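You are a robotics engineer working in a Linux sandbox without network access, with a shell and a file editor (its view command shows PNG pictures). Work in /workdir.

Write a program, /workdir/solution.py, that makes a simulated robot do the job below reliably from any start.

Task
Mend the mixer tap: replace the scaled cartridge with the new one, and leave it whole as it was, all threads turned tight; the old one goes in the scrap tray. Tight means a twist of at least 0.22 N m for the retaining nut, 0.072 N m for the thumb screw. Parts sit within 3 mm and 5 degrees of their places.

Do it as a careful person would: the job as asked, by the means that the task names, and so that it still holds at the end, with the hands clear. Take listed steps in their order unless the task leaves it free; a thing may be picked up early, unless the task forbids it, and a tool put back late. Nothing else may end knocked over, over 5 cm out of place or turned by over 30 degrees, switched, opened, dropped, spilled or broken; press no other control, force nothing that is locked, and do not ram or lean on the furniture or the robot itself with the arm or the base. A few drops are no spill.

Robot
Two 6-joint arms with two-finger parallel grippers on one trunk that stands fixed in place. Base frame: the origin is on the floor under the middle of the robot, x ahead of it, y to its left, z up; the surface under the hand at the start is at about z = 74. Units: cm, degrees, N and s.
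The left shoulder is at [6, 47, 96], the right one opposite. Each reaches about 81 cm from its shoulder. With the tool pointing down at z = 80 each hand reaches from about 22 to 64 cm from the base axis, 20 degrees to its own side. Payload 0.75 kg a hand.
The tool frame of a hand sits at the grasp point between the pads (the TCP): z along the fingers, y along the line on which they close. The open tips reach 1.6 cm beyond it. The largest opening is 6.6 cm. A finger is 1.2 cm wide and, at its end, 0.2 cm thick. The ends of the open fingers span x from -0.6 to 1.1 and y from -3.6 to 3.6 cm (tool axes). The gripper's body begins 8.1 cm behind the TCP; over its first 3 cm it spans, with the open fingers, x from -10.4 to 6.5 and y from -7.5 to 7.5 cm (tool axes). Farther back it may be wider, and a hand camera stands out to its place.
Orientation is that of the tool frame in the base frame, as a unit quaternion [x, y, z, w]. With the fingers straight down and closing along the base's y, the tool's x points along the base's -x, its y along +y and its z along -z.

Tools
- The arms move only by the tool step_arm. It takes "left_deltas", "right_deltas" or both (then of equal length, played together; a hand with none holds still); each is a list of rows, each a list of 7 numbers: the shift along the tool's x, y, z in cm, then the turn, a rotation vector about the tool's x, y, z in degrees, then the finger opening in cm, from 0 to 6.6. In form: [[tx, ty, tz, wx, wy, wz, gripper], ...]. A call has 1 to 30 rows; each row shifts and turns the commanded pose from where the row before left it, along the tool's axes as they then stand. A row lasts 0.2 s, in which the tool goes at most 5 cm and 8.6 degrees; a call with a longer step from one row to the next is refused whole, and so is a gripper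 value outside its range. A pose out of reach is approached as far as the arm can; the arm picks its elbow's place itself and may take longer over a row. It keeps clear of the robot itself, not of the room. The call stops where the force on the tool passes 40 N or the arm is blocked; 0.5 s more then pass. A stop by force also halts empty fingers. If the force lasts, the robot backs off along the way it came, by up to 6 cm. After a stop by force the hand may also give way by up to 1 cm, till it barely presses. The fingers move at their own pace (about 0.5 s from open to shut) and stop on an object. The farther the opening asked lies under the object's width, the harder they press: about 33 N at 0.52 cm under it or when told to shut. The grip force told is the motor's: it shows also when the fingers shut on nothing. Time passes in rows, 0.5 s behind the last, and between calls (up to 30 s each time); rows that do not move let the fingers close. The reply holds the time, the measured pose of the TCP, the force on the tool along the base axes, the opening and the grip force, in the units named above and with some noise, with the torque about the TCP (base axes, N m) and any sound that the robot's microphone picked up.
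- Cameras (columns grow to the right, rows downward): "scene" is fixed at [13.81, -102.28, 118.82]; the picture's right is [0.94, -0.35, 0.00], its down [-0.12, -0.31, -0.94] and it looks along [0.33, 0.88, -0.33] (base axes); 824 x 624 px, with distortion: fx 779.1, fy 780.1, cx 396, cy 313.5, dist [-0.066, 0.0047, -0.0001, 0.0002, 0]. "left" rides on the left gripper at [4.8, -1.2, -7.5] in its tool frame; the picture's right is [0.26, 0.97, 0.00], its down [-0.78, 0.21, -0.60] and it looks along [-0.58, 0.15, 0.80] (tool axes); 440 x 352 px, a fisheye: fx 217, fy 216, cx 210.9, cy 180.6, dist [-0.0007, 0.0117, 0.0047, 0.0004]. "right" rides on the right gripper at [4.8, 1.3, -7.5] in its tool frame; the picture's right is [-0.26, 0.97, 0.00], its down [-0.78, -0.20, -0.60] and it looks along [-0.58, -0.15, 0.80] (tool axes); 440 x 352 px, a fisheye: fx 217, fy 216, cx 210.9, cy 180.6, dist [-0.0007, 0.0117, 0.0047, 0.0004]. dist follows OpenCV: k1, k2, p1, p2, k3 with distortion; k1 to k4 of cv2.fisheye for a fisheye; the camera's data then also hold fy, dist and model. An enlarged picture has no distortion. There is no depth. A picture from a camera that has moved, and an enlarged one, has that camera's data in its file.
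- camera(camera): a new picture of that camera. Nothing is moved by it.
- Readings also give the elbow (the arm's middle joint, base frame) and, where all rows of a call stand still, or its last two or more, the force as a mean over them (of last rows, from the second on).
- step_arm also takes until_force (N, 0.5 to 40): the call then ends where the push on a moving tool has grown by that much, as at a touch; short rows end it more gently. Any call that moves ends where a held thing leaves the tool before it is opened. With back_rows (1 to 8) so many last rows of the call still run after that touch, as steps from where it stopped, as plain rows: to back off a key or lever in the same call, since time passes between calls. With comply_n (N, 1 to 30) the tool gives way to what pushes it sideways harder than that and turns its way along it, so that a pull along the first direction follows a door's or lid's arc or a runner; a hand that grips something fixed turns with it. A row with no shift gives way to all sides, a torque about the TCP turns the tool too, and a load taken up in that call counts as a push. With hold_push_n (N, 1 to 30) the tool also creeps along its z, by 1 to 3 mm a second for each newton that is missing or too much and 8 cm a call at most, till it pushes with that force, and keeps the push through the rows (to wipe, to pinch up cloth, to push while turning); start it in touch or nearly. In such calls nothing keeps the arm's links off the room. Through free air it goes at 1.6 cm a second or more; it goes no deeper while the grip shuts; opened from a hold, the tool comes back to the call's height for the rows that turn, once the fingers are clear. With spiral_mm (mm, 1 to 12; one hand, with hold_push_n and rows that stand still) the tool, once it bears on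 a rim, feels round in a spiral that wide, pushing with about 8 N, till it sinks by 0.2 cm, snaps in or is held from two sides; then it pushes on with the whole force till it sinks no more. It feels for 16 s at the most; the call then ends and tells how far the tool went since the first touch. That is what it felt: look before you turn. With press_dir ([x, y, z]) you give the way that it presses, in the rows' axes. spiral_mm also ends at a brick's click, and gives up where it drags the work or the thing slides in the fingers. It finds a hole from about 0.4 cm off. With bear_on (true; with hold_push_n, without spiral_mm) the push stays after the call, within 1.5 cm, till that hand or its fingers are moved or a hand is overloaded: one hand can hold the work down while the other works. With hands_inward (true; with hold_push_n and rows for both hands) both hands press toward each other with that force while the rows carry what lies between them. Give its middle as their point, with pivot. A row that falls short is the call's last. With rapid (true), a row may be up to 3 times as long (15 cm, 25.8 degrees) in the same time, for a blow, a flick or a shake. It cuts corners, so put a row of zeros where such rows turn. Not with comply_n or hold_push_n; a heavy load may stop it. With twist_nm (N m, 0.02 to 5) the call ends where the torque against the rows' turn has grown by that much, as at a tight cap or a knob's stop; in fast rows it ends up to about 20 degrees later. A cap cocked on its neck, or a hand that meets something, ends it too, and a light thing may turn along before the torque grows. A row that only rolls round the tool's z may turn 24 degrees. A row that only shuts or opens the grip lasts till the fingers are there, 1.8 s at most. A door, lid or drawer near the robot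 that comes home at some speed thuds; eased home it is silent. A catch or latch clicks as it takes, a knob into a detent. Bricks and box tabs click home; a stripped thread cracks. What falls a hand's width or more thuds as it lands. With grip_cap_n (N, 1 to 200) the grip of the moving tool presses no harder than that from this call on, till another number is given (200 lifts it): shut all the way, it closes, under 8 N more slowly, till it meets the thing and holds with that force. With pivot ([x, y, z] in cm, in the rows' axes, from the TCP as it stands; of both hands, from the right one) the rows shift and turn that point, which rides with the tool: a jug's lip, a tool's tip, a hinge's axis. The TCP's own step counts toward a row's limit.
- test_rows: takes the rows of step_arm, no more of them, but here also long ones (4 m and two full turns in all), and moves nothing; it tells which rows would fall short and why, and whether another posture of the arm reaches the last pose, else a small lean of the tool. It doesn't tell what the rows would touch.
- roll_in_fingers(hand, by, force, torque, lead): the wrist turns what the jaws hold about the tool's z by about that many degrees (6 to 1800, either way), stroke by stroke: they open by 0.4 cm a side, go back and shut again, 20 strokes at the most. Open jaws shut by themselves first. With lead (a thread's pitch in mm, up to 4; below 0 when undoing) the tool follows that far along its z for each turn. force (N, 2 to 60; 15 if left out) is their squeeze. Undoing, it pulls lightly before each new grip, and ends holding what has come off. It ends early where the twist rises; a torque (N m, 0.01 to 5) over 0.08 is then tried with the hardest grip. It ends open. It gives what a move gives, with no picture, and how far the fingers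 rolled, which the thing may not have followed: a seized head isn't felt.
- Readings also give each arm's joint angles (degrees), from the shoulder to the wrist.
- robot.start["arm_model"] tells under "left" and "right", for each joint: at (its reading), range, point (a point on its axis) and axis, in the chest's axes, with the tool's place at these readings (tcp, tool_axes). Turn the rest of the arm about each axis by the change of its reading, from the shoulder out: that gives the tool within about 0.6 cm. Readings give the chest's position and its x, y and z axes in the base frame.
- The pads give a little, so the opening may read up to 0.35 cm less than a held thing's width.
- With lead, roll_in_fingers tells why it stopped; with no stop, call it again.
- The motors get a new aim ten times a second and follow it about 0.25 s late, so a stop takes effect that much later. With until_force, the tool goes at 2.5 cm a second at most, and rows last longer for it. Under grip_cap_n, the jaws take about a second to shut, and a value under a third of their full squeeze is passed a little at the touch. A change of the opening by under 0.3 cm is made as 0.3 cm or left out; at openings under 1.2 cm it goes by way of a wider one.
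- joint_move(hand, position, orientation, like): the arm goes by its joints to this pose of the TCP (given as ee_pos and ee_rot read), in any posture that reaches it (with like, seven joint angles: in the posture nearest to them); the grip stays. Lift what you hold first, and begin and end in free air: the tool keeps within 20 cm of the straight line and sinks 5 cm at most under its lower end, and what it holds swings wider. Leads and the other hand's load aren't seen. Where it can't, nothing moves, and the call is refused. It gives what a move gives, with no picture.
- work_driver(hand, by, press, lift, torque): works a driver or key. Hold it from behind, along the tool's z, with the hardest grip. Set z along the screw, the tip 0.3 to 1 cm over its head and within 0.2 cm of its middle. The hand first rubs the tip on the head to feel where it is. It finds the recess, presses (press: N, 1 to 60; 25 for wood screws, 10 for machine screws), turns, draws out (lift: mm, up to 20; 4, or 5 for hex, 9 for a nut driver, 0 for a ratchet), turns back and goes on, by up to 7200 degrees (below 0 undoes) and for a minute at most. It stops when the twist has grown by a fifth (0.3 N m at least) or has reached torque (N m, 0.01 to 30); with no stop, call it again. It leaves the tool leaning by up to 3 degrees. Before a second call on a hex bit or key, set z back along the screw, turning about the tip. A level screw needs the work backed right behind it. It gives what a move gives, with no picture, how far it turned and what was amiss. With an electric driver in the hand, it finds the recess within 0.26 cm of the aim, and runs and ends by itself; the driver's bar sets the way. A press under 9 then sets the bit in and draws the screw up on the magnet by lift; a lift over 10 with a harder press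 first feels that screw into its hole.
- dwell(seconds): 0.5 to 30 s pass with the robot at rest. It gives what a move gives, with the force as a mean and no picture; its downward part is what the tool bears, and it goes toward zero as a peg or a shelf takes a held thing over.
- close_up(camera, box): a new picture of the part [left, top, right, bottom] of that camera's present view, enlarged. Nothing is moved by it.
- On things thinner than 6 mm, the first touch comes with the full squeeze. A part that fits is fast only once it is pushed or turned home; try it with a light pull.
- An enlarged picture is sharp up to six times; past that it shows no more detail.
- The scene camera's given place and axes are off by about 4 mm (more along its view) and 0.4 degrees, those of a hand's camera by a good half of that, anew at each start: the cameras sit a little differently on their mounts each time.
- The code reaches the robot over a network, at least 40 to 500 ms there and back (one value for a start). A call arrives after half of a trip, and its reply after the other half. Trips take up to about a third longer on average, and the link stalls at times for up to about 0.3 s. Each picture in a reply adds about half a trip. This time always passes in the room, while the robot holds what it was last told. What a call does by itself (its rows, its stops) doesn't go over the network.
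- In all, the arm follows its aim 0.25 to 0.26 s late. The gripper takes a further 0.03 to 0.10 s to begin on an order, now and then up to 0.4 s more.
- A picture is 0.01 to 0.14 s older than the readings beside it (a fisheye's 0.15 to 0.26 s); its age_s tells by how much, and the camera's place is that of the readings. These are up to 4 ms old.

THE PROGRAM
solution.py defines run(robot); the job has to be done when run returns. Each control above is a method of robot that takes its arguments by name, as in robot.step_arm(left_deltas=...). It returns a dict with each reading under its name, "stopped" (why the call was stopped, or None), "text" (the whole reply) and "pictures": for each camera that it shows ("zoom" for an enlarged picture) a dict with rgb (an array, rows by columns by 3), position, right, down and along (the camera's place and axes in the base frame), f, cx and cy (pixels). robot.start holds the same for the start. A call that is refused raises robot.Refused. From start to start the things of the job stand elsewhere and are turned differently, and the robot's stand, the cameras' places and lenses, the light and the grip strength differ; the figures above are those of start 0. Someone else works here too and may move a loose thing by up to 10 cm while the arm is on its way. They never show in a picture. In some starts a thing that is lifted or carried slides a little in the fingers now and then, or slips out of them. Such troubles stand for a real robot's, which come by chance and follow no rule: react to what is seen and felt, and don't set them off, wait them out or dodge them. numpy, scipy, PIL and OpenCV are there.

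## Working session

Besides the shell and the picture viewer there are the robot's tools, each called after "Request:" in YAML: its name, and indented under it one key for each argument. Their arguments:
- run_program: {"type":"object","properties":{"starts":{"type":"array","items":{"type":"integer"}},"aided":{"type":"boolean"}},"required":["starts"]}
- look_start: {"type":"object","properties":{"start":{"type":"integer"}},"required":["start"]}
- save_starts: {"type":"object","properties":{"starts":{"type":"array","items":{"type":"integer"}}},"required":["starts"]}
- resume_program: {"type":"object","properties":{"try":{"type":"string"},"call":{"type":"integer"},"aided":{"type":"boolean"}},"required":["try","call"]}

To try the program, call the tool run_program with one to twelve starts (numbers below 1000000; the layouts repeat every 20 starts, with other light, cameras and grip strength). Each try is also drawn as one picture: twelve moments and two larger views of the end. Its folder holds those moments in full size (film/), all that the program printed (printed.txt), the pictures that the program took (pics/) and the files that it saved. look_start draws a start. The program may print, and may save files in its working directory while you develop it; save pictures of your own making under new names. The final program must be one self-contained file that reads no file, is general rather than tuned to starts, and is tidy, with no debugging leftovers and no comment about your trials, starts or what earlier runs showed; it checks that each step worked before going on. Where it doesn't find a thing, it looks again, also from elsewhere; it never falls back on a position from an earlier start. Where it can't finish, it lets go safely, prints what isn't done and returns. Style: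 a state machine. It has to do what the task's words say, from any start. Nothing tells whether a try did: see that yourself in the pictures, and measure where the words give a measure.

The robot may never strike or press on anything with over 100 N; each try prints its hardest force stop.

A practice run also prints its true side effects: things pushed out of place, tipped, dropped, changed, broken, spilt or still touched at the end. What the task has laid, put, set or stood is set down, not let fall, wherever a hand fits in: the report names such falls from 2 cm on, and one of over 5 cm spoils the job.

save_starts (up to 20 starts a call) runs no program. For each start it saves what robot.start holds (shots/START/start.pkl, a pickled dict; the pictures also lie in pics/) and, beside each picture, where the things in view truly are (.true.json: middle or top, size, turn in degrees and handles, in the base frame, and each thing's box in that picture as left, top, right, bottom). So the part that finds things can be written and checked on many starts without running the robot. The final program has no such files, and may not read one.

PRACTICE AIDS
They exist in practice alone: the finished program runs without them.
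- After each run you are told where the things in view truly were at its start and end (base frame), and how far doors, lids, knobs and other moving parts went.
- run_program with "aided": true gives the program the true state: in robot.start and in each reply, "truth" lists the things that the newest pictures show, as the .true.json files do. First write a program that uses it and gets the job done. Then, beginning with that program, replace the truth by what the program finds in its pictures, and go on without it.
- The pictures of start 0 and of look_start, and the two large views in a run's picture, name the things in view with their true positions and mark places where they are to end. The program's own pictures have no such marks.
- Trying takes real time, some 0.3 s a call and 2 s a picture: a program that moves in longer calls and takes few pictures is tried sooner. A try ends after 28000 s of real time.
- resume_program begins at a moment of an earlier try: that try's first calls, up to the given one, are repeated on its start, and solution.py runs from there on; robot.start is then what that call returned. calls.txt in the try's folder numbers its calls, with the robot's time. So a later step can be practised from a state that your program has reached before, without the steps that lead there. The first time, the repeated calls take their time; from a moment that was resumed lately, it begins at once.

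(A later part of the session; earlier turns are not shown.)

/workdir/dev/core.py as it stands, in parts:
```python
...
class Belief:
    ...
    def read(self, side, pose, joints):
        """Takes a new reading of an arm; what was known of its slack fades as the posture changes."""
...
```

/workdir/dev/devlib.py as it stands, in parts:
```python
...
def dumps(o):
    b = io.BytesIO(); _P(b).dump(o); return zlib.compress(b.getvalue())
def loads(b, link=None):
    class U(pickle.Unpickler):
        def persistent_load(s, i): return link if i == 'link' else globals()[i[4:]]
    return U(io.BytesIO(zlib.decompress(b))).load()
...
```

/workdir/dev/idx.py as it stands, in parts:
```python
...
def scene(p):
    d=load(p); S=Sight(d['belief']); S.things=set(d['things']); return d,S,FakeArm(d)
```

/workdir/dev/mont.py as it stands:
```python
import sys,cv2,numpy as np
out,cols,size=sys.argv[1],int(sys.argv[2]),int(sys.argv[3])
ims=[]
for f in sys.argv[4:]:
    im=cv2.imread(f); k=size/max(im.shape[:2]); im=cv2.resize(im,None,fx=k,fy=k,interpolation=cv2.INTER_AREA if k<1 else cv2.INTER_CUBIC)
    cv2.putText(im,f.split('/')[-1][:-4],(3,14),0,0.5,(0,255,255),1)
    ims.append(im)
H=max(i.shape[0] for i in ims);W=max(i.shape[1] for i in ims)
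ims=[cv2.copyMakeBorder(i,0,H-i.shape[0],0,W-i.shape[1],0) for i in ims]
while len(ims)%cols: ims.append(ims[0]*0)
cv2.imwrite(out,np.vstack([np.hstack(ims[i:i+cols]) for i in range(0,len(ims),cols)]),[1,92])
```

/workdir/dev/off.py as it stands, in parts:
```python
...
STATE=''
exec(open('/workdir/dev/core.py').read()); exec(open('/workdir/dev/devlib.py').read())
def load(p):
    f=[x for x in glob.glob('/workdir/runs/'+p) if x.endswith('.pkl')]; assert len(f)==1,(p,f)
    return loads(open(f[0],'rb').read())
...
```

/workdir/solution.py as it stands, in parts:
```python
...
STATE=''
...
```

Request:
run_program:
  starts: [2,22,13,14,0,4,10,15,16,17,18,19]
  aided: true

```text
start 2: the program ran to its end; ended at 1260 s after 743 calls; force stops 0; side effects: none; picture: runs/026_start2/film.png
truly, at the start (base frame, cm): mixer body middle [37.7, 0.2, 80.7], turned -95.0 degrees; new cartridge middle [48.0, -47.1, 77.7], turned -105.0 degrees; mixer lever middle [36.3, 0.3, 90.7], turned -95.0 degrees; dome shroud middle [39.6, 0.0, 87.8], turned -95.0 degrees; screw cover middle [39.6, 0.0, 92.2], turned -95.0 degrees; scrap top [39.2, 26.3, 74.4], turned -111.0 degrees; scrap tray middle [39.2, 26.3, 75.5], turned -111.0 degrees
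truly, at the end (base frame, cm): mixer body middle [38.4, -0.6, 80.7], turned -103.0 degrees; new cartridge middle [40.3, -1.1, 87.7], turned -103.0 degrees; mixer lever middle [37.0, -0.3, 90.7], turned -103.0 degrees; dome shroud middle [40.3, -1.1, 87.8], turned -102.0 degrees; screw cover middle [40.3, -1.1, 92.2], turned -104.0 degrees; scaled cartridge middle [39.1, 24.8, 77.7], turned -122.0 degrees; scrap top [39.3, 26.3, 74.4], turned -111.0 degrees; scrap tray middle [39.3, 26.3, 75.5], turned -111.0 degrees; brown parts tray middle [42.2, -37.4, 74.8], turned -105.0 degrees
fit: the lever left the fingers
end 743 ['new', 'nut', 'dome', 'lever', 'screw', 'cover']

start 22: the program ran to its end; ended at 1522 s after 764 calls; force stops 0; side effects: none; picture: runs/026_start22/film.png
truly, at the start (base frame, cm): mixer body middle [37.7, 0.2, 80.7], turned -95.0 degrees; new cartridge middle [48.0, -47.1, 77.7], turned -105.0 degrees; mixer lever middle [36.3, 0.3, 90.7], turned -95.0 degrees; dome shroud middle [39.6, 0.0, 87.8], turned -95.0 degrees; screw cover middle [39.6, 0.0, 92.2], turned -95.0 degrees; scrap top [39.2, 26.3, 74.4], turned -111.0 degrees; scrap tray middle [39.2, 26.3, 75.5], turned -111.0 degrees
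truly, at the end (base frame, cm): mixer body middle [38.0, -0.2, 80.7], turned -99.0 degrees; new cartridge middle [40.0, -0.5, 87.7], turned -99.0 degrees; mixer lever middle [36.7, 0.1, 90.7], turned -99.0 degrees; dome shroud middle [40.0, -0.5, 87.8], turned -98.0 degrees; screw cover middle [40.0, -0.5, 92.2], turned -106.0 degrees; scaled cartridge middle [38.8, 24.8, 77.7], turned -122.0 degrees; scrap top [39.2, 26.3, 74.4], turned -111.0 degrees; scrap tray middle [39.2, 26.3, 75.5], turned -111.0 degrees; brown parts tray middle [42.5, -37.3, 74.8], turned -105.0 degrees
fasten: the dome does not snap on
end 764 ['new', 'nut', 'dome', 'lever', 'screw', 'cover']

start 13: the program ran to its end; ended at 1347 s after 753 calls; force stops 0; side effects: none; picture: runs/026_start13/film.png
truly, at the start (base frame, cm): mixer body middle [37.5, 0.1, 80.7], turned -161.0 degrees; new cartridge middle [54.6, -45.4, 77.7], turned -79.0 degrees; mixer lever middle [37.1, 1.4, 90.7], turned -161.0 degrees; dome shroud middle [38.2, -1.8, 87.8], turned -161.0 degrees; screw cover middle [38.2, -1.8, 92.2], turned -161.0 degrees; scrap top [39.7, 27.8, 74.4], turned -111.0 degrees; scrap tray middle [39.7, 27.8, 75.5], turned -111.0 degrees; brown parts tray middle [45.2, -39.1, 74.8], turned -79.0 degrees
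truly, at the end (base frame, cm): mixer body middle [37.5, -0.2, 80.7], turned -163.0 degrees; mixer lever middle [37.1, 1.1, 90.7], turned -162.0 degrees; dome shroud middle [38.1, -2.0, 87.8], turned -164.0 degrees; screw cover middle [38.1, -2.0, 92.2], turned -164.0 degrees; scaled cartridge middle [39.5, 26.5, 77.7], turned -119.0 degrees; scrap top [39.7, 27.8, 74.4], turned -111.0 degrees; scrap tray middle [39.7, 27.8, 75.5], turned -111.0 degrees; brown parts tray middle [45.4, -39.0, 74.8], turned -79.0 degrees
fetch: the new is not where it was
end 753 ['new', 'nut', 'dome', 'lever', 'screw', 'cover']

start 14: the program ran to its end; ended at 1315 s after 750 calls; force stops 0; side effects: none; picture: runs/026_start14/film.png
truly, at the start (base frame, cm): mixer body middle [33.5, 2.2, 80.7], turned -136.0 degrees; new cartridge middle [46.2, -38.6, 77.7], turned -101.0 degrees; mixer lever middle [32.5, 3.2, 90.7], turned -136.0 degrees; dome shroud middle [34.8, 0.8, 87.8], turned -136.0 degrees; screw cover middle [34.8, 0.8, 92.2], turned -136.0 degrees; scrap top [37.7, 30.1, 74.4], turned -106.0 degrees; scrap tray middle [37.7, 30.1, 75.5], turned -106.0 degrees; brown parts tray middle [39.8, -29.2, 74.8], turned -101.0 degrees
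truly, at the end (base frame, cm): mixer body middle [33.5, 2.1, 80.7], turned -136.0 degrees; new cartridge middle [34.8, 0.7, 87.7], turned 44.0 degrees; mixer lever middle [32.5, 3.1, 90.7], turned -136.0 degrees; dome shroud middle [34.8, 0.7, 87.8], turned -143.0 degrees; screw cover middle [34.8, 0.7, 92.2], turned -146.0 degrees; scaled cartridge middle [37.7, 28.9, 77.7], turned -116.0 degrees; scrap top [37.8, 30.1, 74.4], turned -106.0 degrees; scrap tray middle [37.8, 30.1, 75.5], turned -106.0 degrees; brown parts tray middle [39.8, -29.2, 74.8], turned -101.0 degrees; front grille middle [47.0, -44.5, 63.6], turned -90.0 degrees
end 750 ['new', 'nut', 'dome', 'lever', 'screw', 'cover']

start 0: the program ran to its end; ended at 1293 s after 702 calls; force stops 0; side effects: none; picture: runs/026_start0/film.png
truly, at the start (base frame, cm): mixer body middle [39.0, -11.0, 80.7], turned -146.0 degrees; new cartridge middle [55.6, -55.8, 77.7], turned -88.0 degrees; mixer lever middle [38.2, -9.8, 90.7], turned -146.0 degrees; dome shroud middle [40.1, -12.6, 87.8], turned -146.0 degrees; screw cover middle [40.1, -12.6, 92.2], turned -146.0 degrees; scrap top [42.9, 16.4, 74.4], turned -79.0 degrees; scrap tray middle [42.9, 16.4, 75.5], turned -79.0 degrees; brown parts tray middle [47.2, -48.1, 74.8], turned -88.0 degrees
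truly, at the end (base frame, cm): mixer body middle [39.0, -11.3, 80.7], turned -149.0 degrees; mixer lever middle [38.2, -10.1, 90.7], turned -149.0 degrees; dome shroud middle [40.0, -12.9, 87.8], turned -149.0 degrees; screw cover middle [40.0, -12.9, 92.2], turned -146.0 degrees; scaled cartridge middle [43.2, 14.8, 77.7], turned -129.0 degrees; scrap top [42.9, 16.4, 74.4], turned -79.0 degrees; scrap tray middle [42.9, 16.4, 75.5], turned -79.0 degrees; brown parts tray middle [47.2, -48.2, 74.8], turned -87.0 degrees
fetch: the new is not where it was
end 702 ['new', 'nut', 'dome', 'lever', 'screw', 'cover']

start 4: the program ran to its end; ended at 1375 s after 700 calls; force stops 0; side effects: none; picture: runs/026_start4/film.png
truly, at the start (base frame, cm): mixer body middle [37.9, -12.7, 80.7], turned -132.0 degrees; new cartridge middle [44.9, -57.7, 77.7], turned -94.0 degrees; mixer lever middle [36.9, -11.8, 90.7], turned -132.0 degrees; dome shroud middle [39.4, -14.0, 87.8], turned -132.0 degrees; screw cover middle [39.4, -14.0, 92.2], turned -132.0 degrees; scrap top [35.8, 18.0, 74.4], turned -105.0 degrees; scrap tray middle [35.8, 18.0, 75.5], turned -105.0 degrees; brown parts tray middle [37.5, -49.1, 74.8], turned -94.0 degrees; tap leaflet middle [69.2, -10.4, 87.3], turned -79.0 degrees
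truly, at the end (base frame, cm): mixer body middle [37.9, -12.7, 80.7], turned -132.0 degrees; new cartridge middle [39.4, -14.0, 87.7], turned -133.0 degrees; mixer lever middle [37.0, -11.7, 90.7], turned -133.0 degrees; dome shroud middle [39.4, -14.0, 87.8], turned -135.0 degrees; screw cover middle [39.4, -14.0, 92.2], turned -133.0 degrees; scaled cartridge middle [35.6, 16.4, 77.7], turned -136.0 degrees; scrap top [35.8, 18.0, 74.4], turned -105.0 degrees; brown parts tray middle [38.1, -49.0, 74.8], turned -95.0 degrees; scrap tray middle [35.8, 18.0, 75.5], turned -105.0 degrees
end 700 ['new', 'nut', 'dome', 'lever', 'screw', 'cover']

start 10: the program ran to its end; ended at 1253 s after 820 calls; force stops 0; side effects: none; picture: runs/026_start10/film.png
truly, at the start (base frame, cm): mixer body middle [35.1, -4.1, 80.7], turned -118.0 degrees; new cartridge middle [52.6, -51.1, 77.7], turned -93.0 degrees; mixer lever middle [33.9, -3.5, 90.7], turned -118.0 degrees; dome shroud middle [36.8, -5.1, 87.8], turned -118.0 degrees; screw cover middle [36.8, -5.1, 92.2], turned -118.0 degrees; scrap top [40.2, 20.1, 74.4], turned -75.0 degrees; scrap tray middle [40.2, 20.1, 75.5], turned -75.0 degrees; brown parts tray middle [45.0, -42.7, 74.8], turned -93.0 degrees
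truly, at the end (base frame, cm): mixer body middle [35.1, -4.2, 80.7], turned -119.0 degrees; new cartridge middle [36.9, -5.1, 87.7], turned -119.0 degrees; mixer lever middle [33.9, -3.5, 90.7], turned -119.0 degrees; dome shroud middle [36.8, -5.1, 87.8], turned -119.0 degrees; screw cover middle [36.8, -5.1, 92.2], turned -119.0 degrees; scaled cartridge middle [40.5, 18.7, 77.7], turned -127.0 degrees; scrap top [40.2, 20.1, 74.4], turned -75.0 degrees; scrap tray middle [40.2, 20.1, 75.5], turned -75.0 degrees; brown parts tray middle [44.9, -42.7, 74.8], turned -93.0 degrees
end 820 ['new', 'nut', 'dome', 'lever', 'screw', 'cover']

start 15: the program ran to its end; ended at 1177 s after 671 calls; force stops 0; side effects: none; picture: runs/026_start15/film.png
truly, at the start (base frame, cm): mixer body middle [32.8, -17.8, 80.7], turned -102.0 degrees; new cartridge middle [50.0, -55.1, 77.7], turned -82.0 degrees; mixer lever middle [31.4, -17.6, 90.7], turned -102.0 degrees; dome shroud middle [34.7, -18.2, 87.8], turned -102.0 degrees; screw cover middle [34.7, -18.2, 92.2], turned -102.0 degrees; scrap top [35.8, 16.8, 74.4], turned -102.0 degrees; scrap tray middle [35.8, 16.8, 75.5], turned -102.0 degrees
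truly, at the end (base frame, cm): mixer body middle [32.8, -17.9, 80.7], turned -102.0 degrees; new cartridge middle [34.7, -18.3, 87.7], turned -103.0 degrees; mixer lever middle [31.5, -17.6, 90.7], turned -103.0 degrees; dome shroud middle [34.7, -18.3, 87.8], turned -103.0 degrees; screw cover middle [34.7, -18.3, 92.2], turned -102.0 degrees; scaled cartridge middle [35.6, 15.5, 77.7], turned -136.0 degrees; scrap top [35.8, 16.7, 74.4], turned -102.0 degrees; brown parts tray middle [41.0, -48.3, 74.8], turned -82.0 degrees; scrap tray middle [35.8, 16.7, 75.5], turned -102.0 degrees
end 671 ['new', 'nut', 'dome', 'lever', 'screw', 'cover']

start 16: the program ran to its end; ended at 1221 s after 691 calls; force stops 0; side effects: none; picture: runs/026_start16/film.png
truly, at the start (base frame, cm): mixer body middle [36.8, -11.6, 80.7], turned -140.0 degrees; new cartridge middle [43.4, -53.2, 77.7], turned -105.0 degrees; mixer lever middle [35.9, -10.6, 90.7], turned -140.0 degrees; dome shroud middle [38.1, -13.1, 87.8], turned -140.0 degrees; screw cover middle [38.1, -13.1, 92.2], turned -140.0 degrees; scrap top [33.4, 22.9, 74.4], turned -73.0 degrees; scrap tray middle [33.4, 22.9, 75.5], turned -73.0 degrees
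truly, at the end (base frame, cm): mixer body middle [36.8, -11.9, 80.7], turned -142.0 degrees; new cartridge middle [38.1, -13.4, 87.7], turned 38.0 degrees; mixer lever middle [36.0, -10.8, 90.7], turned -142.0 degrees; dome shroud middle [38.0, -13.4, 87.8], turned -141.0 degrees; screw cover middle [38.0, -13.4, 92.2], turned -144.0 degrees; scaled cartridge middle [33.9, 21.5, 77.7], turned -133.0 degrees; scrap top [33.4, 22.9, 74.4], turned -73.0 degrees; brown parts tray middle [38.0, -43.3, 74.8], turned -105.0 degrees; scrap tray middle [33.4, 22.9, 75.5], turned -73.0 degrees
end 691 ['new', 'nut', 'dome', 'lever', 'screw', 'cover']

start 17: the program ran to its end; ended at 1194 s after 727 calls; force stops 0; side effects: none; picture: runs/026_start17/film.png
truly, at the start (base frame, cm): mixer body middle [38.8, -13.3, 80.7], turned -115.0 degrees; new cartridge middle [54.8, -48.5, 77.7], turned -82.0 degrees; mixer lever middle [37.6, -12.7, 90.7], turned -115.0 degrees; dome shroud middle [40.6, -14.1, 87.8], turned -115.0 degrees; screw cover middle [40.6, -14.1, 92.2], turned -115.0 degrees; scrap top [40.5, 22.2, 74.4], turned -59.0 degrees; scrap tray middle [40.5, 22.2, 75.5], turned -59.0 degrees; brown parts tray middle [45.7, -41.7, 74.8], turned -82.0 degrees
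truly, at the end (base frame, cm): mixer body middle [38.9, -13.3, 80.7], turned -114.0 degrees; mixer lever middle [37.7, -12.7, 90.7], turned -115.0 degrees; dome shroud middle [40.6, -14.1, 87.8], turned -114.0 degrees; screw cover middle [40.6, -14.1, 92.2], turned -113.0 degrees; scaled cartridge middle [41.3, 20.8, 77.7], turned -125.0 degrees; scrap top [40.5, 22.2, 74.4], turned -59.0 degrees; scrap tray middle [40.5, 22.2, 75.5], turned -59.0 degrees; brown parts tray middle [46.0, -41.6, 74.8], turned -82.0 degrees
fetch: the cover is not where it was
end 727 ['new', 'nut', 'dome', 'lever', 'screw', 'cover']

start 18: the program ran to its end; ended at 1182 s after 706 calls; force stops 0; side effects: none; picture: runs/026_start18/film.png
truly, at the start (base frame, cm): mixer body middle [39.1, -14.3, 80.7], turned -110.0 degrees; new cartridge middle [48.9, -56.1, 77.7], turned -86.0 degrees; mixer lever middle [37.7, -13.8, 90.7], turned -110.0 degrees; dome shroud middle [40.9, -15.0, 87.8], turned -110.0 degrees; screw cover middle [40.9, -15.0, 92.2], turned -110.0 degrees; scrap top [35.6, 20.2, 74.4], turned -90.0 degrees; scrap tray middle [35.6, 20.2, 75.5], turned -90.0 degrees; tap leaflet middle [66.1, -12.1, 87.3], turned -90.0 degrees; brown parts tray middle [40.4, -48.7, 74.8], turned -86.0 degrees
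truly, at the end (base frame, cm): mixer body middle [39.2, -14.6, 80.7], turned -113.0 degrees; mixer lever middle [37.9, -14.1, 90.7], turned -112.0 degrees; dome shroud middle [41.0, -15.3, 87.8], turned -114.0 degrees; screw cover middle [41.0, -15.3, 92.2], turned -110.0 degrees; scaled cartridge middle [35.6, 18.6, 77.7], turned -132.0 degrees; scrap top [35.6, 20.2, 74.4], turned -90.0 degrees; scrap tray middle [35.6, 20.2, 75.5], turned -90.0 degrees; brown parts tray middle [40.6, -48.6, 74.8], turned -87.0 degrees
end 706 ['new', 'nut', 'dome', 'lever', 'screw', 'cover']

start 19: the program ran to its end; ended at 1113 s after 667 calls; force stops 0; side effects: none; picture: runs/026_start19/film.png
truly, at the start (base frame, cm): mixer body middle [41.5, -8.7, 80.7], turned -157.0 degrees; new cartridge middle [45.8, -51.7, 77.7], turned -98.0 degrees; mixer lever middle [40.9, -7.4, 90.7], turned -157.0 degrees; dome shroud middle [42.2, -10.5, 87.8], turned -157.0 degrees; screw cover middle [42.2, -10.5, 92.2], turned -157.0 degrees; scrap top [37.0, 17.6, 74.4], turned -128.0 degrees; scrap tray middle [37.0, 17.6, 75.5], turned -128.0 degrees; brown parts tray middle [39.0, -42.7, 74.8], turned -98.0 degrees; tap leaflet middle [67.0, -12.5, 87.3], turned -86.0 degrees
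truly, at the end (base frame, cm): mixer body middle [41.5, -8.8, 80.7], turned -158.0 degrees; new cartridge middle [42.3, -10.5, 87.7], turned -157.0 degrees; mixer lever middle [41.0, -7.5, 90.7], turned -157.0 degrees; dome shroud middle [42.2, -10.6, 87.8], turned -158.0 degrees; screw cover middle [42.2, -10.6, 92.2], turned -158.0 degrees; scaled cartridge middle [36.3, 16.5, 77.7], turned -133.0 degrees; scrap top [37.0, 17.6, 74.4], turned -128.0 degrees; brown parts tray middle [39.1, -42.6, 74.8], turned -98.0 degrees; scrap tray middle [37.0, 17.6, 75.5], turned -128.0 degrees
end 667 ['new', 'nut', 'dome', 'lever', 'screw', 'cover']
```

```bash
cd /workdir/runs; for s in 2 22 13 14 0 4 10 15 16 17 18 19; do echo "=== $s"; grep -E "SETBACK|\*\*|lever_angle" 026_start$s/log.txt | cut -c1-230; done
```

```text
=== 2
[33 90s]   ** right p[40.37 -0.26 93.36] F[-0.7  0.6  0.2] Tz 0.01 q6 58.3 w 2.24 29.0  heard: pop
[34 91s]   ** right p[40.37 -0.26 93.36] F[ 8.3 12.9  0.2] Tz -0.04 q6 58.2 w 2.24 29.1  heard: snap
[38 96s]   ** right p[40.59 -0.41 94.83] F[ 8.8 12.5  1.2] Tz -0.02 q6 10.1 w 2.21 29.1  heard: pop
[167 306s]   ** right p[40.68 -0.2  88.65] F[-1.6 -3.2 -3.1] Tz 0.0 q6 58.8 w 5.1 28.9  heard: pop
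[435 790s]   ** right p[40.52 -0.58 88.67] F[ 1.4  0.8 -0.5] Tz -0.19 q6 120.6 w 4.59 28.9 stopped in row 24 (right hand): the torque grew by the amount asked; the commanded pose is now the measured one 
[522 903s]   ** right p[40.83 -0.66 90.76] F[1.7 1.5 0.8] Tz 0.01 q6 60.4 w 3.11 0.1  heard: snap
[536 927s]   ** right p[ 45.56 -38.15  89.16] F[1.1 0.4 1.1] Tz 0.03 q6 100.5 w 0.0 22.4 stopped in row 4 (right hand): the held thing left the tool; the commanded pose is now the measured one 
[536 927s] !! SETBACK the lever left the fingers | truth {'mixer body': ([38.1, -0.3, 80.7], -100.0, 0), 'new cartridge': ([40.0, -0.6, 87.7], -100.0, 0), 'mixer lever': ([47.3, -36.7, 75.9], -179.0, 0), 'dome shroud': ([40.0, -0.
[670 1160s]   ** right p[40.79 -1.03 93.57] F[-0.8 -1.4 -0.8] Tz -0.09 q6 157.4 w 1.43 28.6 stopped in row 30 (right hand): the torque grew by the amount asked; the commanded pose is now the measured one 
[735 1247s]   ** right p[41.01 -1.25 94.86] F[ 0.4  0.8 -0.3] Tz 0.02 q6 63.8 w 0.59 0.2  heard: snap
[741 1253s]   lever_angle right -> -0.7690349455221527 truth -103.0 -103.0
=== 22
[31 98s]   ** right p[40.31 -0.38 93.27] F[-0.1 -0.2 -0.6] Tz 0.04 q6 58.0 w 2.23 33.1  heard: pop
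[32 100s]   ** right p[40.31 -0.38 93.3 ] F[ 0.1 -1.4 -4.2] Tz 0.04 q6 58.0 w 2.23 33.0  heard: snap
[37 107s]   ** right p[40.36 -0.43 95.01] F[10.9 14.6  2.1] Tz 0.01 q6 10.1 w 2.23 33.3  heard: pop
[182 383s]   ** right p[40.71 -0.92 88.36] F[ 4.1  5.7 -0.8] Tz 0.02 q6 50.0 w 5.1 32.9  heard: pop
[449 952s]   ** right p[40.37 -0.84 88.52] F[ 0.5  0.7 -0.6] Tz -0.17 q6 118.3 w 4.58 32.9 stopped in row 23 (right hand): the torque grew by the amount asked; the commanded pose is now the measured one 
[533 1094s] !! SETBACK the dome does not snap on | truth {'mixer body': ([38.0, -0.2, 80.7], -99.0, 0), 'new cartridge': ([40.0, -0.5, 87.7], -99.0, 0), 'mixer lever': ([45.7, -34.7, 75.9], 179.0, 0), 'dome shroud': ([40.2, -0.4, 
[567 1153s]   ** right p[40.57 -0.51 90.87] F[-0.2 -1.8 -1.5] Tz -0.03 q6 -1.7 w 3.1 0.1  heard: snap
[689 1397s]   ** right p[40.35 -0.85 93.27] F[1.5 1.9 0.9] Tz -0.04 q6 161.1 w 1.42 32.7 stopped in row 30 (right hand): the torque grew by the amount asked; the commanded pose is now the measured one 
[756 1506s]   ** right p[40.56 -0.86 94.61] F[-3.3 -3.6 -3.3] Tz -0.01 q6 61.0 w 0.61 0.1  heard: snap
[762 1512s]   lever_angle right -> -1.221537915002677 truth -99.0 -99.0
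=== 13
[29 87s]   ** right p[37.91 -1.36 93.45] F[-2.7 -3.3  0.2] Tz 0.06 q6 125.9 w 2.21 32.5  heard: pop
[169 321s]   ** right p[37.94 -1.27 88.57] F[-2.8 -2.9 -3.2] Tz 0.02 q6 125.5 w 5.12 33.3  heard: pop
[305 588s] !! SETBACK the new is not where it was | truth {'mixer body': ([37.5, 0.1, 80.7], -161.0, 0), 'new cartridge': ([52.7, -40.6, 77.7], -82.0, 0), 'mixer lever': ([45.4, -36.0, 75.9], 179.0, 0), 'dome shroud': ([42.0, -45.
[452 891s]   ** right p[38.57 -1.3  88.33] F[3.5 6.7 3.8] Tz -0.25 q6 118.7 w 4.55 31.7 stopped in row 23 (right hand): the torque grew by the amount asked; the commanded pose is now the measured one 
[552 1028s]   ** right p[38.85 -2.14 90.69] F[-4.5 -5.8 -2.7] Tz 0.03 q6 126.5 w 3.1 0.0  heard: snap
[745 1333s]   ** right p[38.8  -1.97 94.56] F[-5.8 -8.  -2.9] Tz 0.0 q6 126.9 w 0.63 0.1  heard: snap
[751 1339s]   lever_angle right -> 0.5608257066433591 truth -162.0 -163.0
=== 14
[31 90s]   ** right p[34.98  0.58 93.23] F[ 9.5 15.3  5.1] Tz -0.03 q6 106.0 w 2.18 33.5  heard: pop
[186 342s]   ** right p[34.6   0.74 88.31] F[ 3.2  6.8 -0.9] Tz -0.01 q6 105.6 w 5.1 32.9  heard: pop
[457 864s]   ** right p[34.63  0.54 88.59] F[3.8 6.3 2.2] Tz -0.21 q6 120.3 w 4.58 32.6 stopped in row 24 (right hand): the torque grew by the amount asked; the commanded pose is now the measured one 
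[533 976s]   ** right p[34.68  0.56 90.99] F[ 4.7  7.6 -0.9] Tz -0.02 q6 105.7 w 3.11 0.0  heard: snap
[742 1301s]   ** right p[34.71  0.49 95.27] F[ 1.5  1.2 -0.9] Tz -0.04 q6 106.6 w 0.57 0.1  heard: snap
[748 1306s]   lever_angle right -> -0.7294398842090564 truth -136.0 -136.0
=== 0
[29 87s]   ** right p[ 41.08 -12.61  93.12] F[ 8.7  7.8 -0.1] Tz -0.02 q6 104.6 w 2.18 33.5  heard: pop
[165 313s]   ** right p[ 41.   -12.54  88.37] F[-3.2 -3.6 -0.6] Tz -0.04 q6 104.2 w 5.09 33.6  heard: pop
[303 575s] !! SETBACK the new is not where it was | truth {'mixer body': ([39.0, -11.0, 80.7], -147.0, 0), 'new cartridge': ([54.2, -49.9, 77.7], -85.0, 0), 'mixer lever': ([47.4, -44.7, 75.9], -180.0, 0), 'dome shroud': ([42.9, -
[435 880s]   ** right p[ 40.95 -12.54  88.39] F[-0.7  0.  -0.1] Tz -0.24 q6 130.0 w 4.56 31.4 stopped in row 26 (right hand): the torque grew by the amount asked; the commanded pose is now the measured one 
[509 986s]   ** right p[ 41.37 -12.94  90.75] F[-1.1 -0.3 -2.4] Tz -0.01 q6 106.1 w 3.1 0.1  heard: snap
[694 1280s]   ** right p[ 41.18 -12.89  94.52] F[-1.9 -2.3 -1.9] Tz 0.01 q6 106.3 w 0.62 0.1  heard: snap
[700 1285s]   lever_angle right -> 0.44246117396369955 truth -149.0 -149.0
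=== 4
[35 100s]   ** right p[ 38.1  -12.99  93.7 ] F[ 2.5  2.9 -3. ] Tz 0.0 q6 89.3 w 2.2 33.0  heard: pop
[164 341s]   ** right p[ 38.25 -13.05  88.56] F[-2.6 -3.1 -3.2] Tz 0.0 q6 88.9 w 5.11 33.5  heard: pop
[424 892s]   ** right p[ 38.55 -13.28  88.31] F[-0.8 -1.1  0.1] Tz -0.19 q6 120.0 w 4.55 33.1 stopped in row 24 (right hand): the torque grew by the amount asked; the commanded pose is now the measured one 
[499 1014s]   ** right p[ 38.97 -13.44  90.7 ] F[-0.2 -1.3 -3.4] Tz -0.02 q6 88.6 w 3.11 0.0  heard: snap
[692 1362s]   ** right p[ 38.9  -13.72  94.54] F[-1.1 -1.5 -2.1] Tz -0.03 q6 88.6 w 0.63 0.1  heard: snap
[698 1368s]   lever_angle right -> -0.6525490027649992 truth -133.0 -132.0
=== 10
[30 84s]   ** right p[37.78 -5.13 93.39] F[ 4.1  6.6 -0.6] Tz 0.0 q6 81.7 w 2.21 32.8  heard: pop
[175 303s]   ** right p[37.83 -5.24 88.6 ] F[ 6.5  8.8 -1.2] Tz 0.0 q6 70.1 w 5.1 32.8  heard: pop
[430 756s]   ** right p[37.63 -5.24 88.46] F[-2.8 -3.1 -2.6] Tz -0.17 q6 117.9 w 4.58 32.8 stopped in row 23 (right hand): the torque grew by the amount asked; the commanded pose is now the measured one 
[505 853s]   ** right p[37.89 -5.37 90.71] F[ 1.4  1.8 -1.8] Tz 0.02 q6 81.6 w 3.09 0.0  heard: snap
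[752 1165s]   ** right p[37.66 -5.23 93.36] F[-3.5 -4.3 -3. ] Tz -0.05 q6 161.3 w 1.39 32.9 stopped in row 30 (right hand): the torque grew by the amount asked; the commanded pose is now the measured one 
[812 1241s]   ** right p[38.01 -5.38 94.47] F[6.9 9.7 1.4] Tz -0.02 q6 82.0 w 0.57 0.2  heard: snap
[818 1246s]   lever_angle right -> -0.1354503077673451 truth -119.0 -119.0
=== 15
[29 85s]   ** right p[ 35.74 -17.46  93.31] F[ 4.5  5.2 -2.1] Tz -0.04 q6 58.5 w 2.21 32.9  heard: pop
[148 285s]   ** right p[ 35.41 -17.74  88.65] F[ 5.8  5.7 -0.7] Tz -0.06 q6 57.4 w 5.12 33.2  heard: pop
[397 759s]   ** right p[ 35.19 -17.89  88.49] F[ 1.4  2.1 -1.3] Tz -0.2 q6 122.0 w 4.59 31.9 stopped in row 24 (right hand): the torque grew by the amount asked; the commanded pose is now the measured one 
[465 852s]   ** right p[ 35.58 -17.91  90.77] F[ 0.2 -1.  -3.4] Tz -0.04 q6 57.6 w 3.1 0.2  heard: snap
[663 1165s]   ** right p[ 35.71 -18.2   94.53] F[-2.  -1.8 -3.2] Tz -0.01 q6 58.5 w 0.63 0.1  heard: snap
[669 1170s]   lever_angle right -> -0.8736698784779406 truth -103.0 -102.0
=== 16
[35 92s]   ** right p[ 37.74 -13.72  93.31] F[ 5.5  4.7 -1.6] Tz 0.03 q6 97.5 w 2.21 30.7  heard: pop
[163 308s]   ** right p[ 37.67 -13.71  88.58] F[ 5.1  6.  -1.5] Tz 0.02 q6 86.1 w 5.11 30.5  heard: pop
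[423 808s]   ** right p[ 37.37 -13.72  88.36] F[-1.1 -0.4  0.3] Tz -0.18 q6 126.4 w 4.58 29.6 stopped in row 25 (right hand): the torque grew by the amount asked; the commanded pose is now the measured one 
[506 922s]   ** right p[ 37.64 -14.05  90.71] F[-2.7 -3.1 -1.6] Tz 0.01 q6 98.8 w 3.1 0.1  heard: snap
[683 1209s]   ** right p[ 37.5  -13.99  94.48] F[-1.6 -1.  -1.5] Tz 0.01 q6 98.7 w 0.57 0.0  heard: snap
[689 1214s]   lever_angle right -> 0.4936390314443993 truth -142.0 -142.0
=== 17
[30 81s]   ** right p[ 40.89 -15.28  93.67] F[ 5.   6.  -0.6] Tz -0.01 q6 68.7 w 2.22 33.0  heard: pop
[173 296s]   ** right p[ 41.   -15.29  88.39] F[ 4.8  5.1 -0.3] Tz 0.04 q6 68.4 w 5.1 32.3  heard: pop
[428 758s]   ** right p[ 40.87 -14.95  88.38] F[-1.5 -0.8  0.5] Tz -0.31 q6 125.2 w 4.56 32.5 stopped in row 25 (right hand): the torque grew by the amount asked; the commanded pose is now the measured one 
[501 853s]   ** right p[ 41.2  -15.    90.76] F[ 0.7  0.3 -1.8] Tz 0.02 q6 68.1 w 3.09 0.0  heard: snap
[638 1069s] !! SETBACK the cover is not where it was | truth {'mixer body': ([38.9, -13.3, 80.7], -114.0, 0), 'new cartridge': ([40.7, -14.1, 87.7], 65.0, 0), 'mixer lever': ([37.7, -12.7, 90.7], -115.0, 0), 'dome shroud': ([40.6,
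[695 1154s]   ** right p[ 41.18 -15.1   94.58] F[ 1.5  1.3 -1.2] Tz -0.01 q6 67.7 w 0.63 0.2  heard: snap
[701 1158s]   lever_angle right -> -1.8309705145878374 truth -115.0 -114.0
[713 1172s]   lever_angle right -> -1.8329242563686514 truth -115.0 -114.0
[725 1187s]   lever_angle right -> 0.11612129342992111 truth -115.0 -114.0
=== 18
[30 82s]   ** right p[ 40.81 -15.98  93.28] F[ 6.1  6.5 -2.7] Tz 0.02 q6 62.4 w 2.19 31.5  heard: pop
[31 84s]   ** right p[ 40.83 -15.96  93.28] F[ 7.6  6.6 -8.3] Tz -0.06 q6 50.9 w 2.19 32.1  heard: snap
[39 93s]   ** right p[ 40.87 -16.19  94.43] F[5.1 4.8 1.4] Tz -0.02 q6 -33.6 w 2.19 32.3  heard: pop
[174 310s]   ** right p[ 40.95 -16.08  88.62] F[ 5.2  3.4 -2.1] Tz 0.0 q6 63.0 w 5.1 31.7  heard: pop
[420 768s]   ** right p[ 41.01 -16.16  88.43] F[-3.3 -2.5  0.1] Tz -0.21 q6 119.9 w 4.59 31.6 stopped in row 24 (right hand): the torque grew by the amount asked; the commanded pose is now the measured one 
[490 866s]   ** right p[ 41.43 -16.29  90.72] F[ 0.5  0.4 -2.7] Tz 0.0 q6 63.7 w 3.1 0.0  heard: snap
[615 1065s]   ** right p[ 41.04 -16.27  93.36] F[-0.6 -0.8  0.9] Tz -0.07 q6 159.0 w 1.43 32.0 stopped in row 30 (right hand): the torque grew by the amount asked; the commanded pose is now the measured one 
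[684 1154s]   ** right p[ 41.42 -16.33  94.51] F[-2.3 -2.2 -2.3] Tz 0.06 q6 64.1 w 0.62 0.0  heard: snap
[690 1159s]   lever_angle right -> 1.5497073642744 truth -112.0 -113.0
[704 1176s]   lever_angle right -> 1.085338603968014 truth -112.0 -113.0
=== 19
[30 82s]   ** right p[ 42.84 -10.85  93.54] F[8.4 6.8 0.3] Tz -0.01 q6 110.5 w 2.2 33.6  heard: pop
[162 285s]   ** right p[ 42.8  -10.85  88.53] F[ 9.4  8.3 -2. ] Tz -0.02 q6 98.7 w 5.1 33.4  heard: pop
[409 748s]   ** right p[ 42.57 -10.58  88.3 ] F[4.9 6.3 5.3] Tz -0.24 q6 118.8 w 4.55 32.8 stopped in row 24 (right hand): the torque grew by the amount asked; the commanded pose is now the measured one 
[483 845s]   ** right p[ 42.76 -10.86  90.67] F[-1.   0.6  0.2] Tz 0.02 q6 110.6 w 3.08 0.0  heard: snap
[659 1102s]   ** right p[ 42.64 -10.89  94.46] F[ 2.1  1.9 -1.4] Tz -0.03 q6 110.2 w 0.65 0.1  heard: snap
[665 1106s]   lever_angle right -> 0.630778020377944 truth -157.0 -158.0
```

View /workdir/runs/026_start2/film.png

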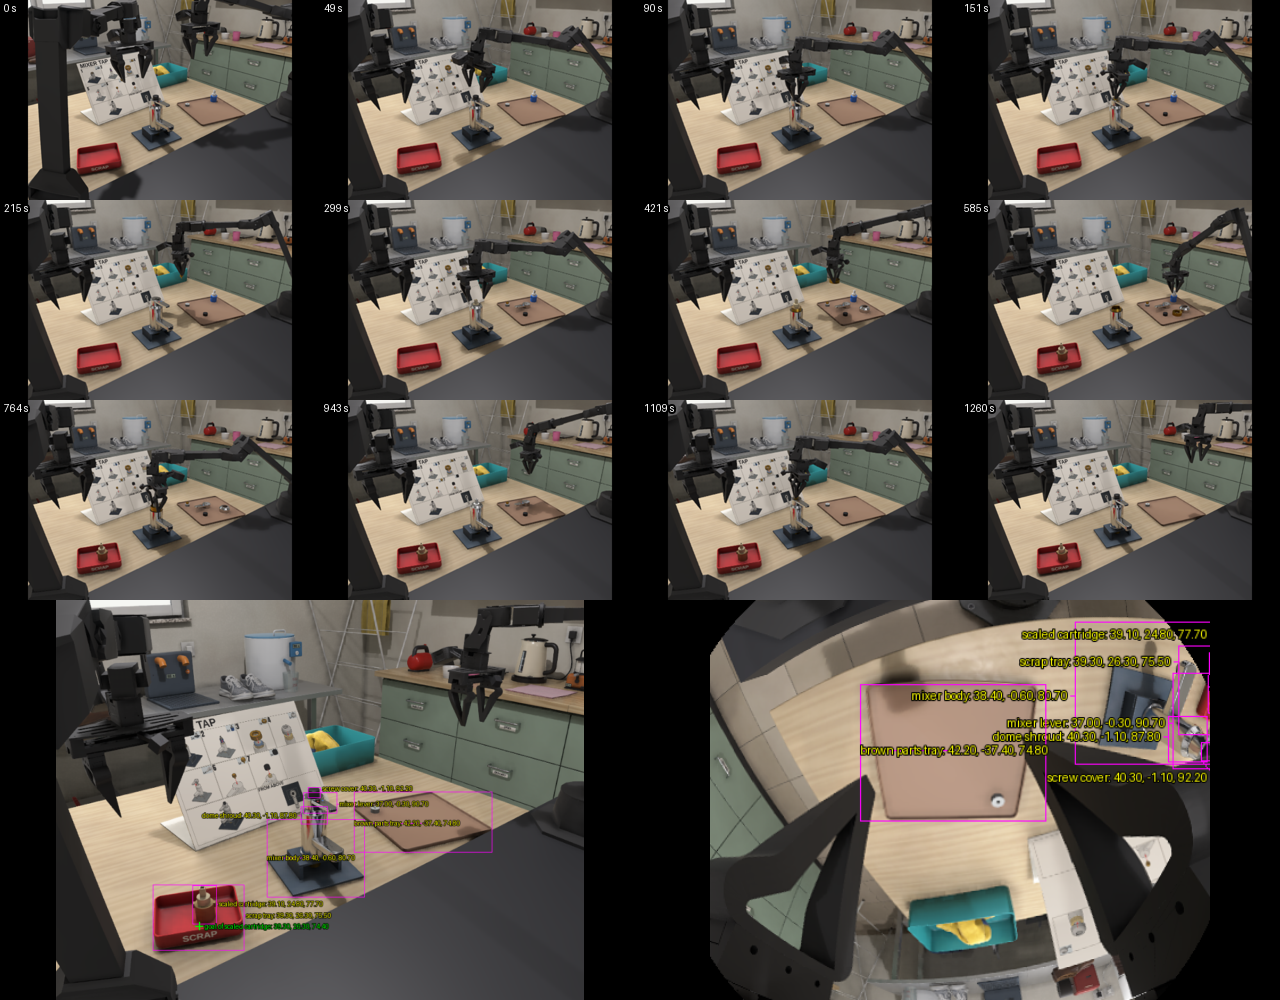

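```bash
cd /workdir; ls runs | head -40; ls pics | head -30; ls runs/001*/ runs/001*/pics | head -60; ls runs/002*/pics | head -30
```

```text
002_start0
003_start0
004_start0
005_start0
006_start0
007_start0
008_start0
009_start0
010_start0
011_start0
012_start0
013_start0
014_start0
015_start0
016_start0
016_start4
017_start0
018_start0
019_start1
019_start10
019_start11
019_start13
019_start14
019_start2
019_start3
019_start5
019_start6
019_start7
019_start8
019_start9
020_start2
020_start20
020_start23
020_start24
020_start25
020_start30
020_start32
020_start33
020_start34
020_start35
000_left.json
000_left.png
000_right.json
000_right.png
000_scene.json
000_scene.png
001_zoom.json
001_zoom.png
002_zoom.json
002_zoom.png
003_zoom.json
003_zoom.png
004_zoom.json
004_zoom.png
005_zoom.json
005_zoom.png
006_zoom.json
006_zoom.png
007_zoom.json
007_zoom.png
008_right.json
008_right.png
009_zoom.json
009_zoom.pngls: cannot access 'runs/001*/': No such file or directory
ls: cannot access 'runs/001*/pics': No such file or directory
```

```bash
cd /workdir; ls pics | wc -l; ls runs/002_start0 runs/003_start0 | head -60; python3 dev/mont.py /tmp/m.jpg 4 400 pics/00[1-9]_zoom.png pics/01[0-3]_zoom.png 2>&1 | tail -2
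```

```text
0
runs/002_start0:
calls.txt
cart.png
film
film.png
hold.png
l1.png
l2.png
l3.png
l4.png
pics
printed.txt
r1.png
solution.py
tap.png

runs/003_start0:
calls.txt
film
film.png
p0.pkl
p0.png
p1.pkl
p1.png
p2.pkl
p2.png
p3.pkl
p3.png
p4.pkl
p4.png
p5.pkl
p5.png
p6.pkl
p6.png
p7.pkl
p7.png
pics
printed.txt
solution.py
z0.pkl
z0.png
z1.pkl
z1.png
z2.pkl
z2.png
z3.pkl
z3.png
z4.pkl
z4.png
z5.pkl
z5.png
z6.pkl
z6.png
z7.pkl
z7.png
                                 ^^^^^^^^
AttributeError: 'NoneType' object has no attribute 'shape'
```

View /tmp/m.jpg

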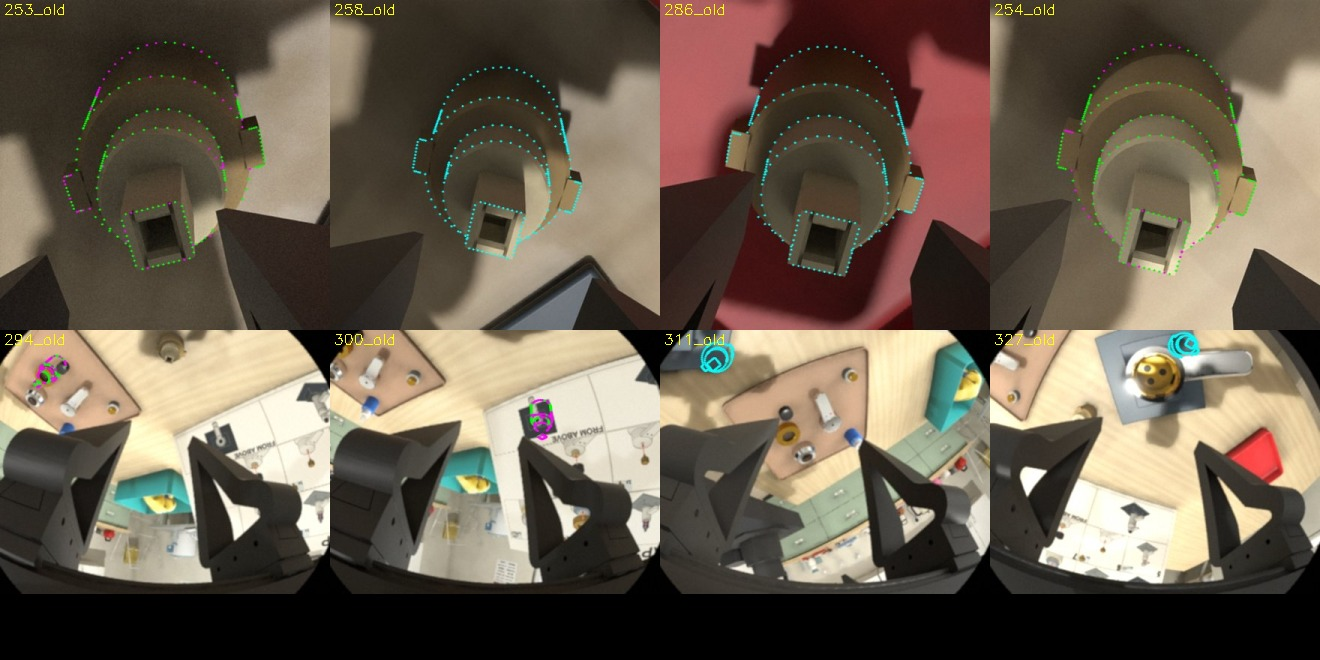

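```bash
cd /workdir/runs/002_start0; python3 /workdir/dev/mont.py /tmp/m.jpg 2 700 l1.png l2.png l3.png l4.png; ls pics
```

```text
000_left.json
000_left.png
000_right.json
000_right.png
000_scene.json
000_scene.png
001_zoom.json
001_zoom.png
002_zoom.json
002_zoom.png
003_zoom.json
003_zoom.png
004_zoom.json
004_zoom.png
005_zoom.json
005_zoom.png
006_zoom.json
006_zoom.png
007_zoom.json
007_zoom.png
008_right.json
008_right.png
009_zoom.json
009_zoom.png
```

View /tmp/m.jpg

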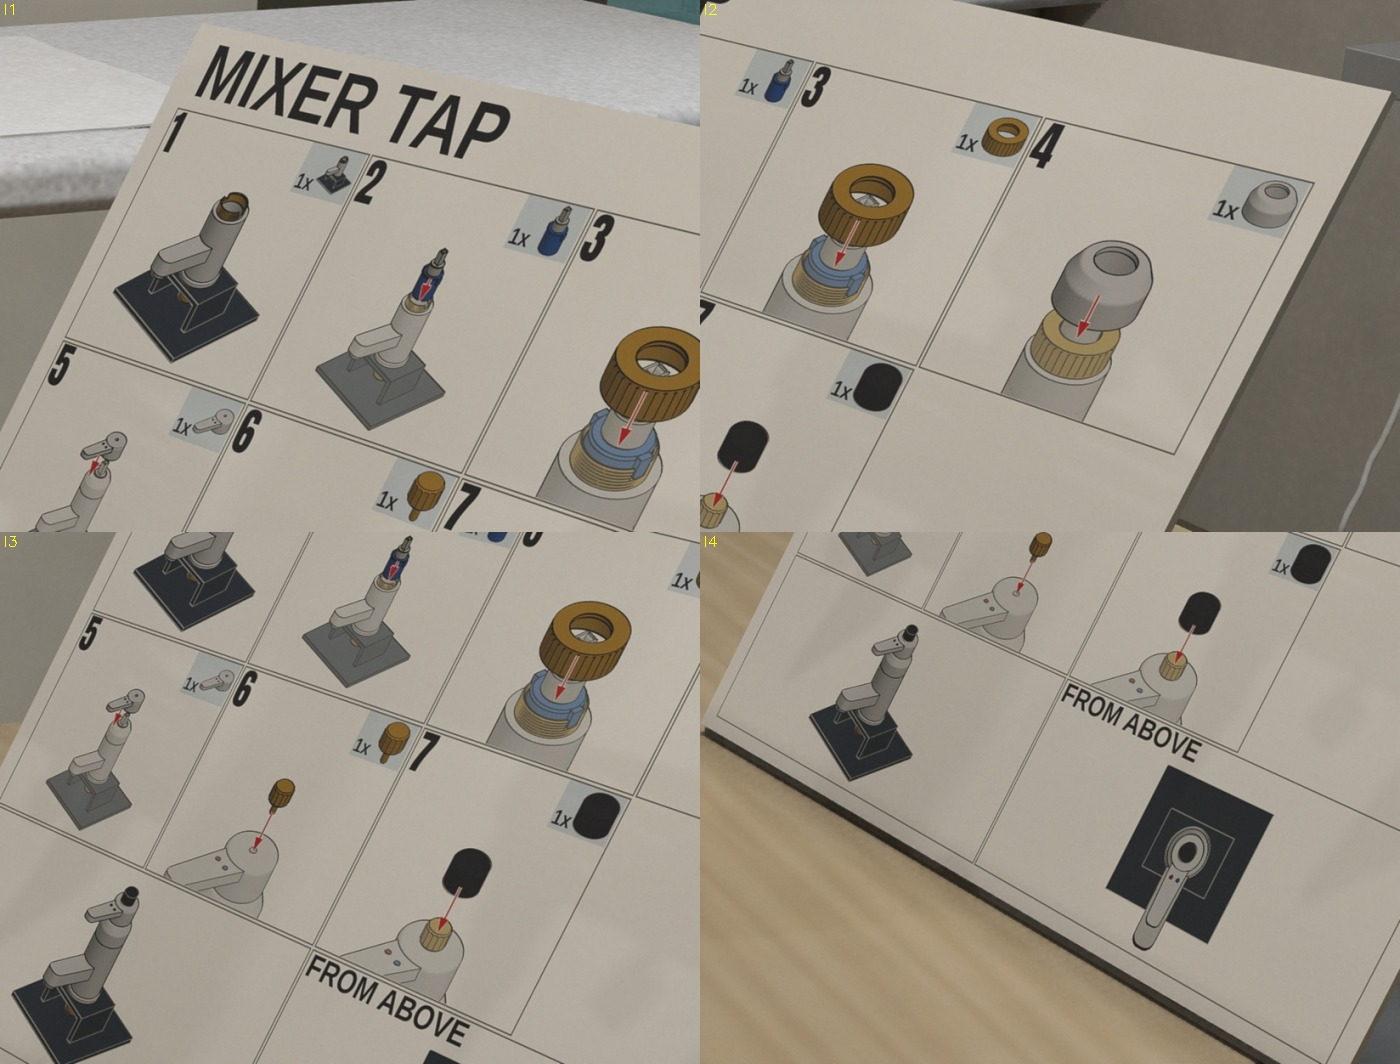

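```bash
cd /workdir/runs; ls 026_start14/*_new.jpg 026_start14/*neck*.jpg 026_start19/*_new.jpg 026_start19/*neck*.jpg; cat > /tmp/raw.py <<'E'
import sys,pickle,zlib,io,cv2,numpy as np
sys.path.insert(0,'/workdir/dev')
exec(open('/workdir/dev/core.py').read()); STATE=''
exec(open('/workdir/dev/devlib.py').read())
ims=[]
for f in sys.argv[3:]:
    d=loads(open(f,'rb').read()); im=d['view'].rgb[:,:,::-1].copy()
    s=int(sys.argv[2]); k=s/max(im.shape[:2]); im=cv2.resize(im,None,fx=k,fy=k,interpolation=cv2.INTER_CUBIC)
    c=np.zeros((s,s,3),np.uint8); c[:im.shape[0],:im.shape[1]]=im[:s,:s]; cv2.putText(c,f[-18:],(2,14),0,.5,(0,255,255)); ims.append(c)
n=int(sys.argv[1]); ims+= [np.zeros_like(ims[0])]*(-len(ims)%n)
cv2.imwrite('/tmp/m.jpg',np.vstack([np.hstack(ims[i:i+n]) for i in range(0,len(ims),n)]))
E
cp /tmp/raw.py /workdir/dev/raw.py
```

```text
026_start14/330_new.jpg
026_start14/340_new.jpg
026_start14/343_new.jpg
026_start14/345_neck.jpg
026_start14/347_new.jpg
026_start14/380_new.jpg
026_start14/397_new.jpg
026_start19/295_new.jpg
026_start19/305_new.jpg
026_start19/308_new.jpg
026_start19/310_neck.jpg
026_start19/312_new.jpg
026_start19/334_new.jpg
026_start19/357_new.jpg
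```

```bash
cd /workdir/runs; python3 ../dev/raw.py 4 400 026_start14/{330,340,345,347}.pkl 026_start19/{295,305,310,312}.pkl 026_start14/380.pkl 026_start19/334.pkl 026_start16/$(ls 026_start16 | grep _new | head -1 | cut -c1-3).pkl 026_start16/$(ls 026_start16 | grep _neck | head -1 | cut -c1-3).pkl; grep -h "new cartridge" 026_start14/log.txt | head -1 | cut -c1-300; python3 - <<'E'
import json,glob
t=json.load(open(glob.glob('/workdir/shots/14/pics/*scene.true.json')[0]))
print(json.dumps(t)[:3000])
E
```

```text
{"time_s": 0.0, "things": [{"name": "mixer body", "centre": [33.5, 2.2, 80.7], "size": [16.0, 18.9, 13.4], "yaw": -136.0, "tilt": 0, "foot_top_z": [74.0, 87.4], "box": [313, 300, 434, 398]}, {"name": "new cartridge", "centre": [46.2, -38.6, 77.7], "size": [4.0, 3.5, 6.6], "yaw": -101.0, "tilt": 0, "foot_top_z": [74.4, 81.0], "box": [544, 438, 573, 489]}, {"name": "mixer lever", "centre": [32.5, 3.2, 90.7], "size": [4.1, 10.8, 2.9], "yaw": -136.0, "tilt": 0, "foot_top_z": [89.2, 92.1], "box": [326, 260, 387, 291]}, {"name": "dome shroud", "centre": [34.8, 0.8, 87.8], "size": [5.2, 5.2, 2.7], "yaw": -136.0, "tilt": 0, "foot_top_z": [86.4, 89.1], "box": [358, 287, 391, 308]}, {"name": "screw cover", "centre": [34.8, 0.8, 92.2], "size": [2.4, 2.4, 1.4], "yaw": -136.0, "tilt": 0, "foot_top_z": [91.5, 92.9], "box": [367, 263, 381, 276]}, {"name": "scrap", "top": [37.7, 30.1, 74.4], "size": [14.4, 11.4], "yaw": -106.0}, {"name": "scrap tray", "centre": [37.7, 30.1, 75.5], "size": [15.0, 12.0, 3.0], "yaw": -106.0, "tilt": 0, "foot_top_z": [74.0, 77.0], "box": [309, 273, 362, 316]}, {"name": "brown parts tray", "centre": [39.8, -29.2, 74.8], "size": [26.0, 26.0, 1.6], "yaw": -101.0, "tilt": 0, "foot_top_z": [74.0, 75.6], "box": [377, 396, 605, 526]}]}
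```

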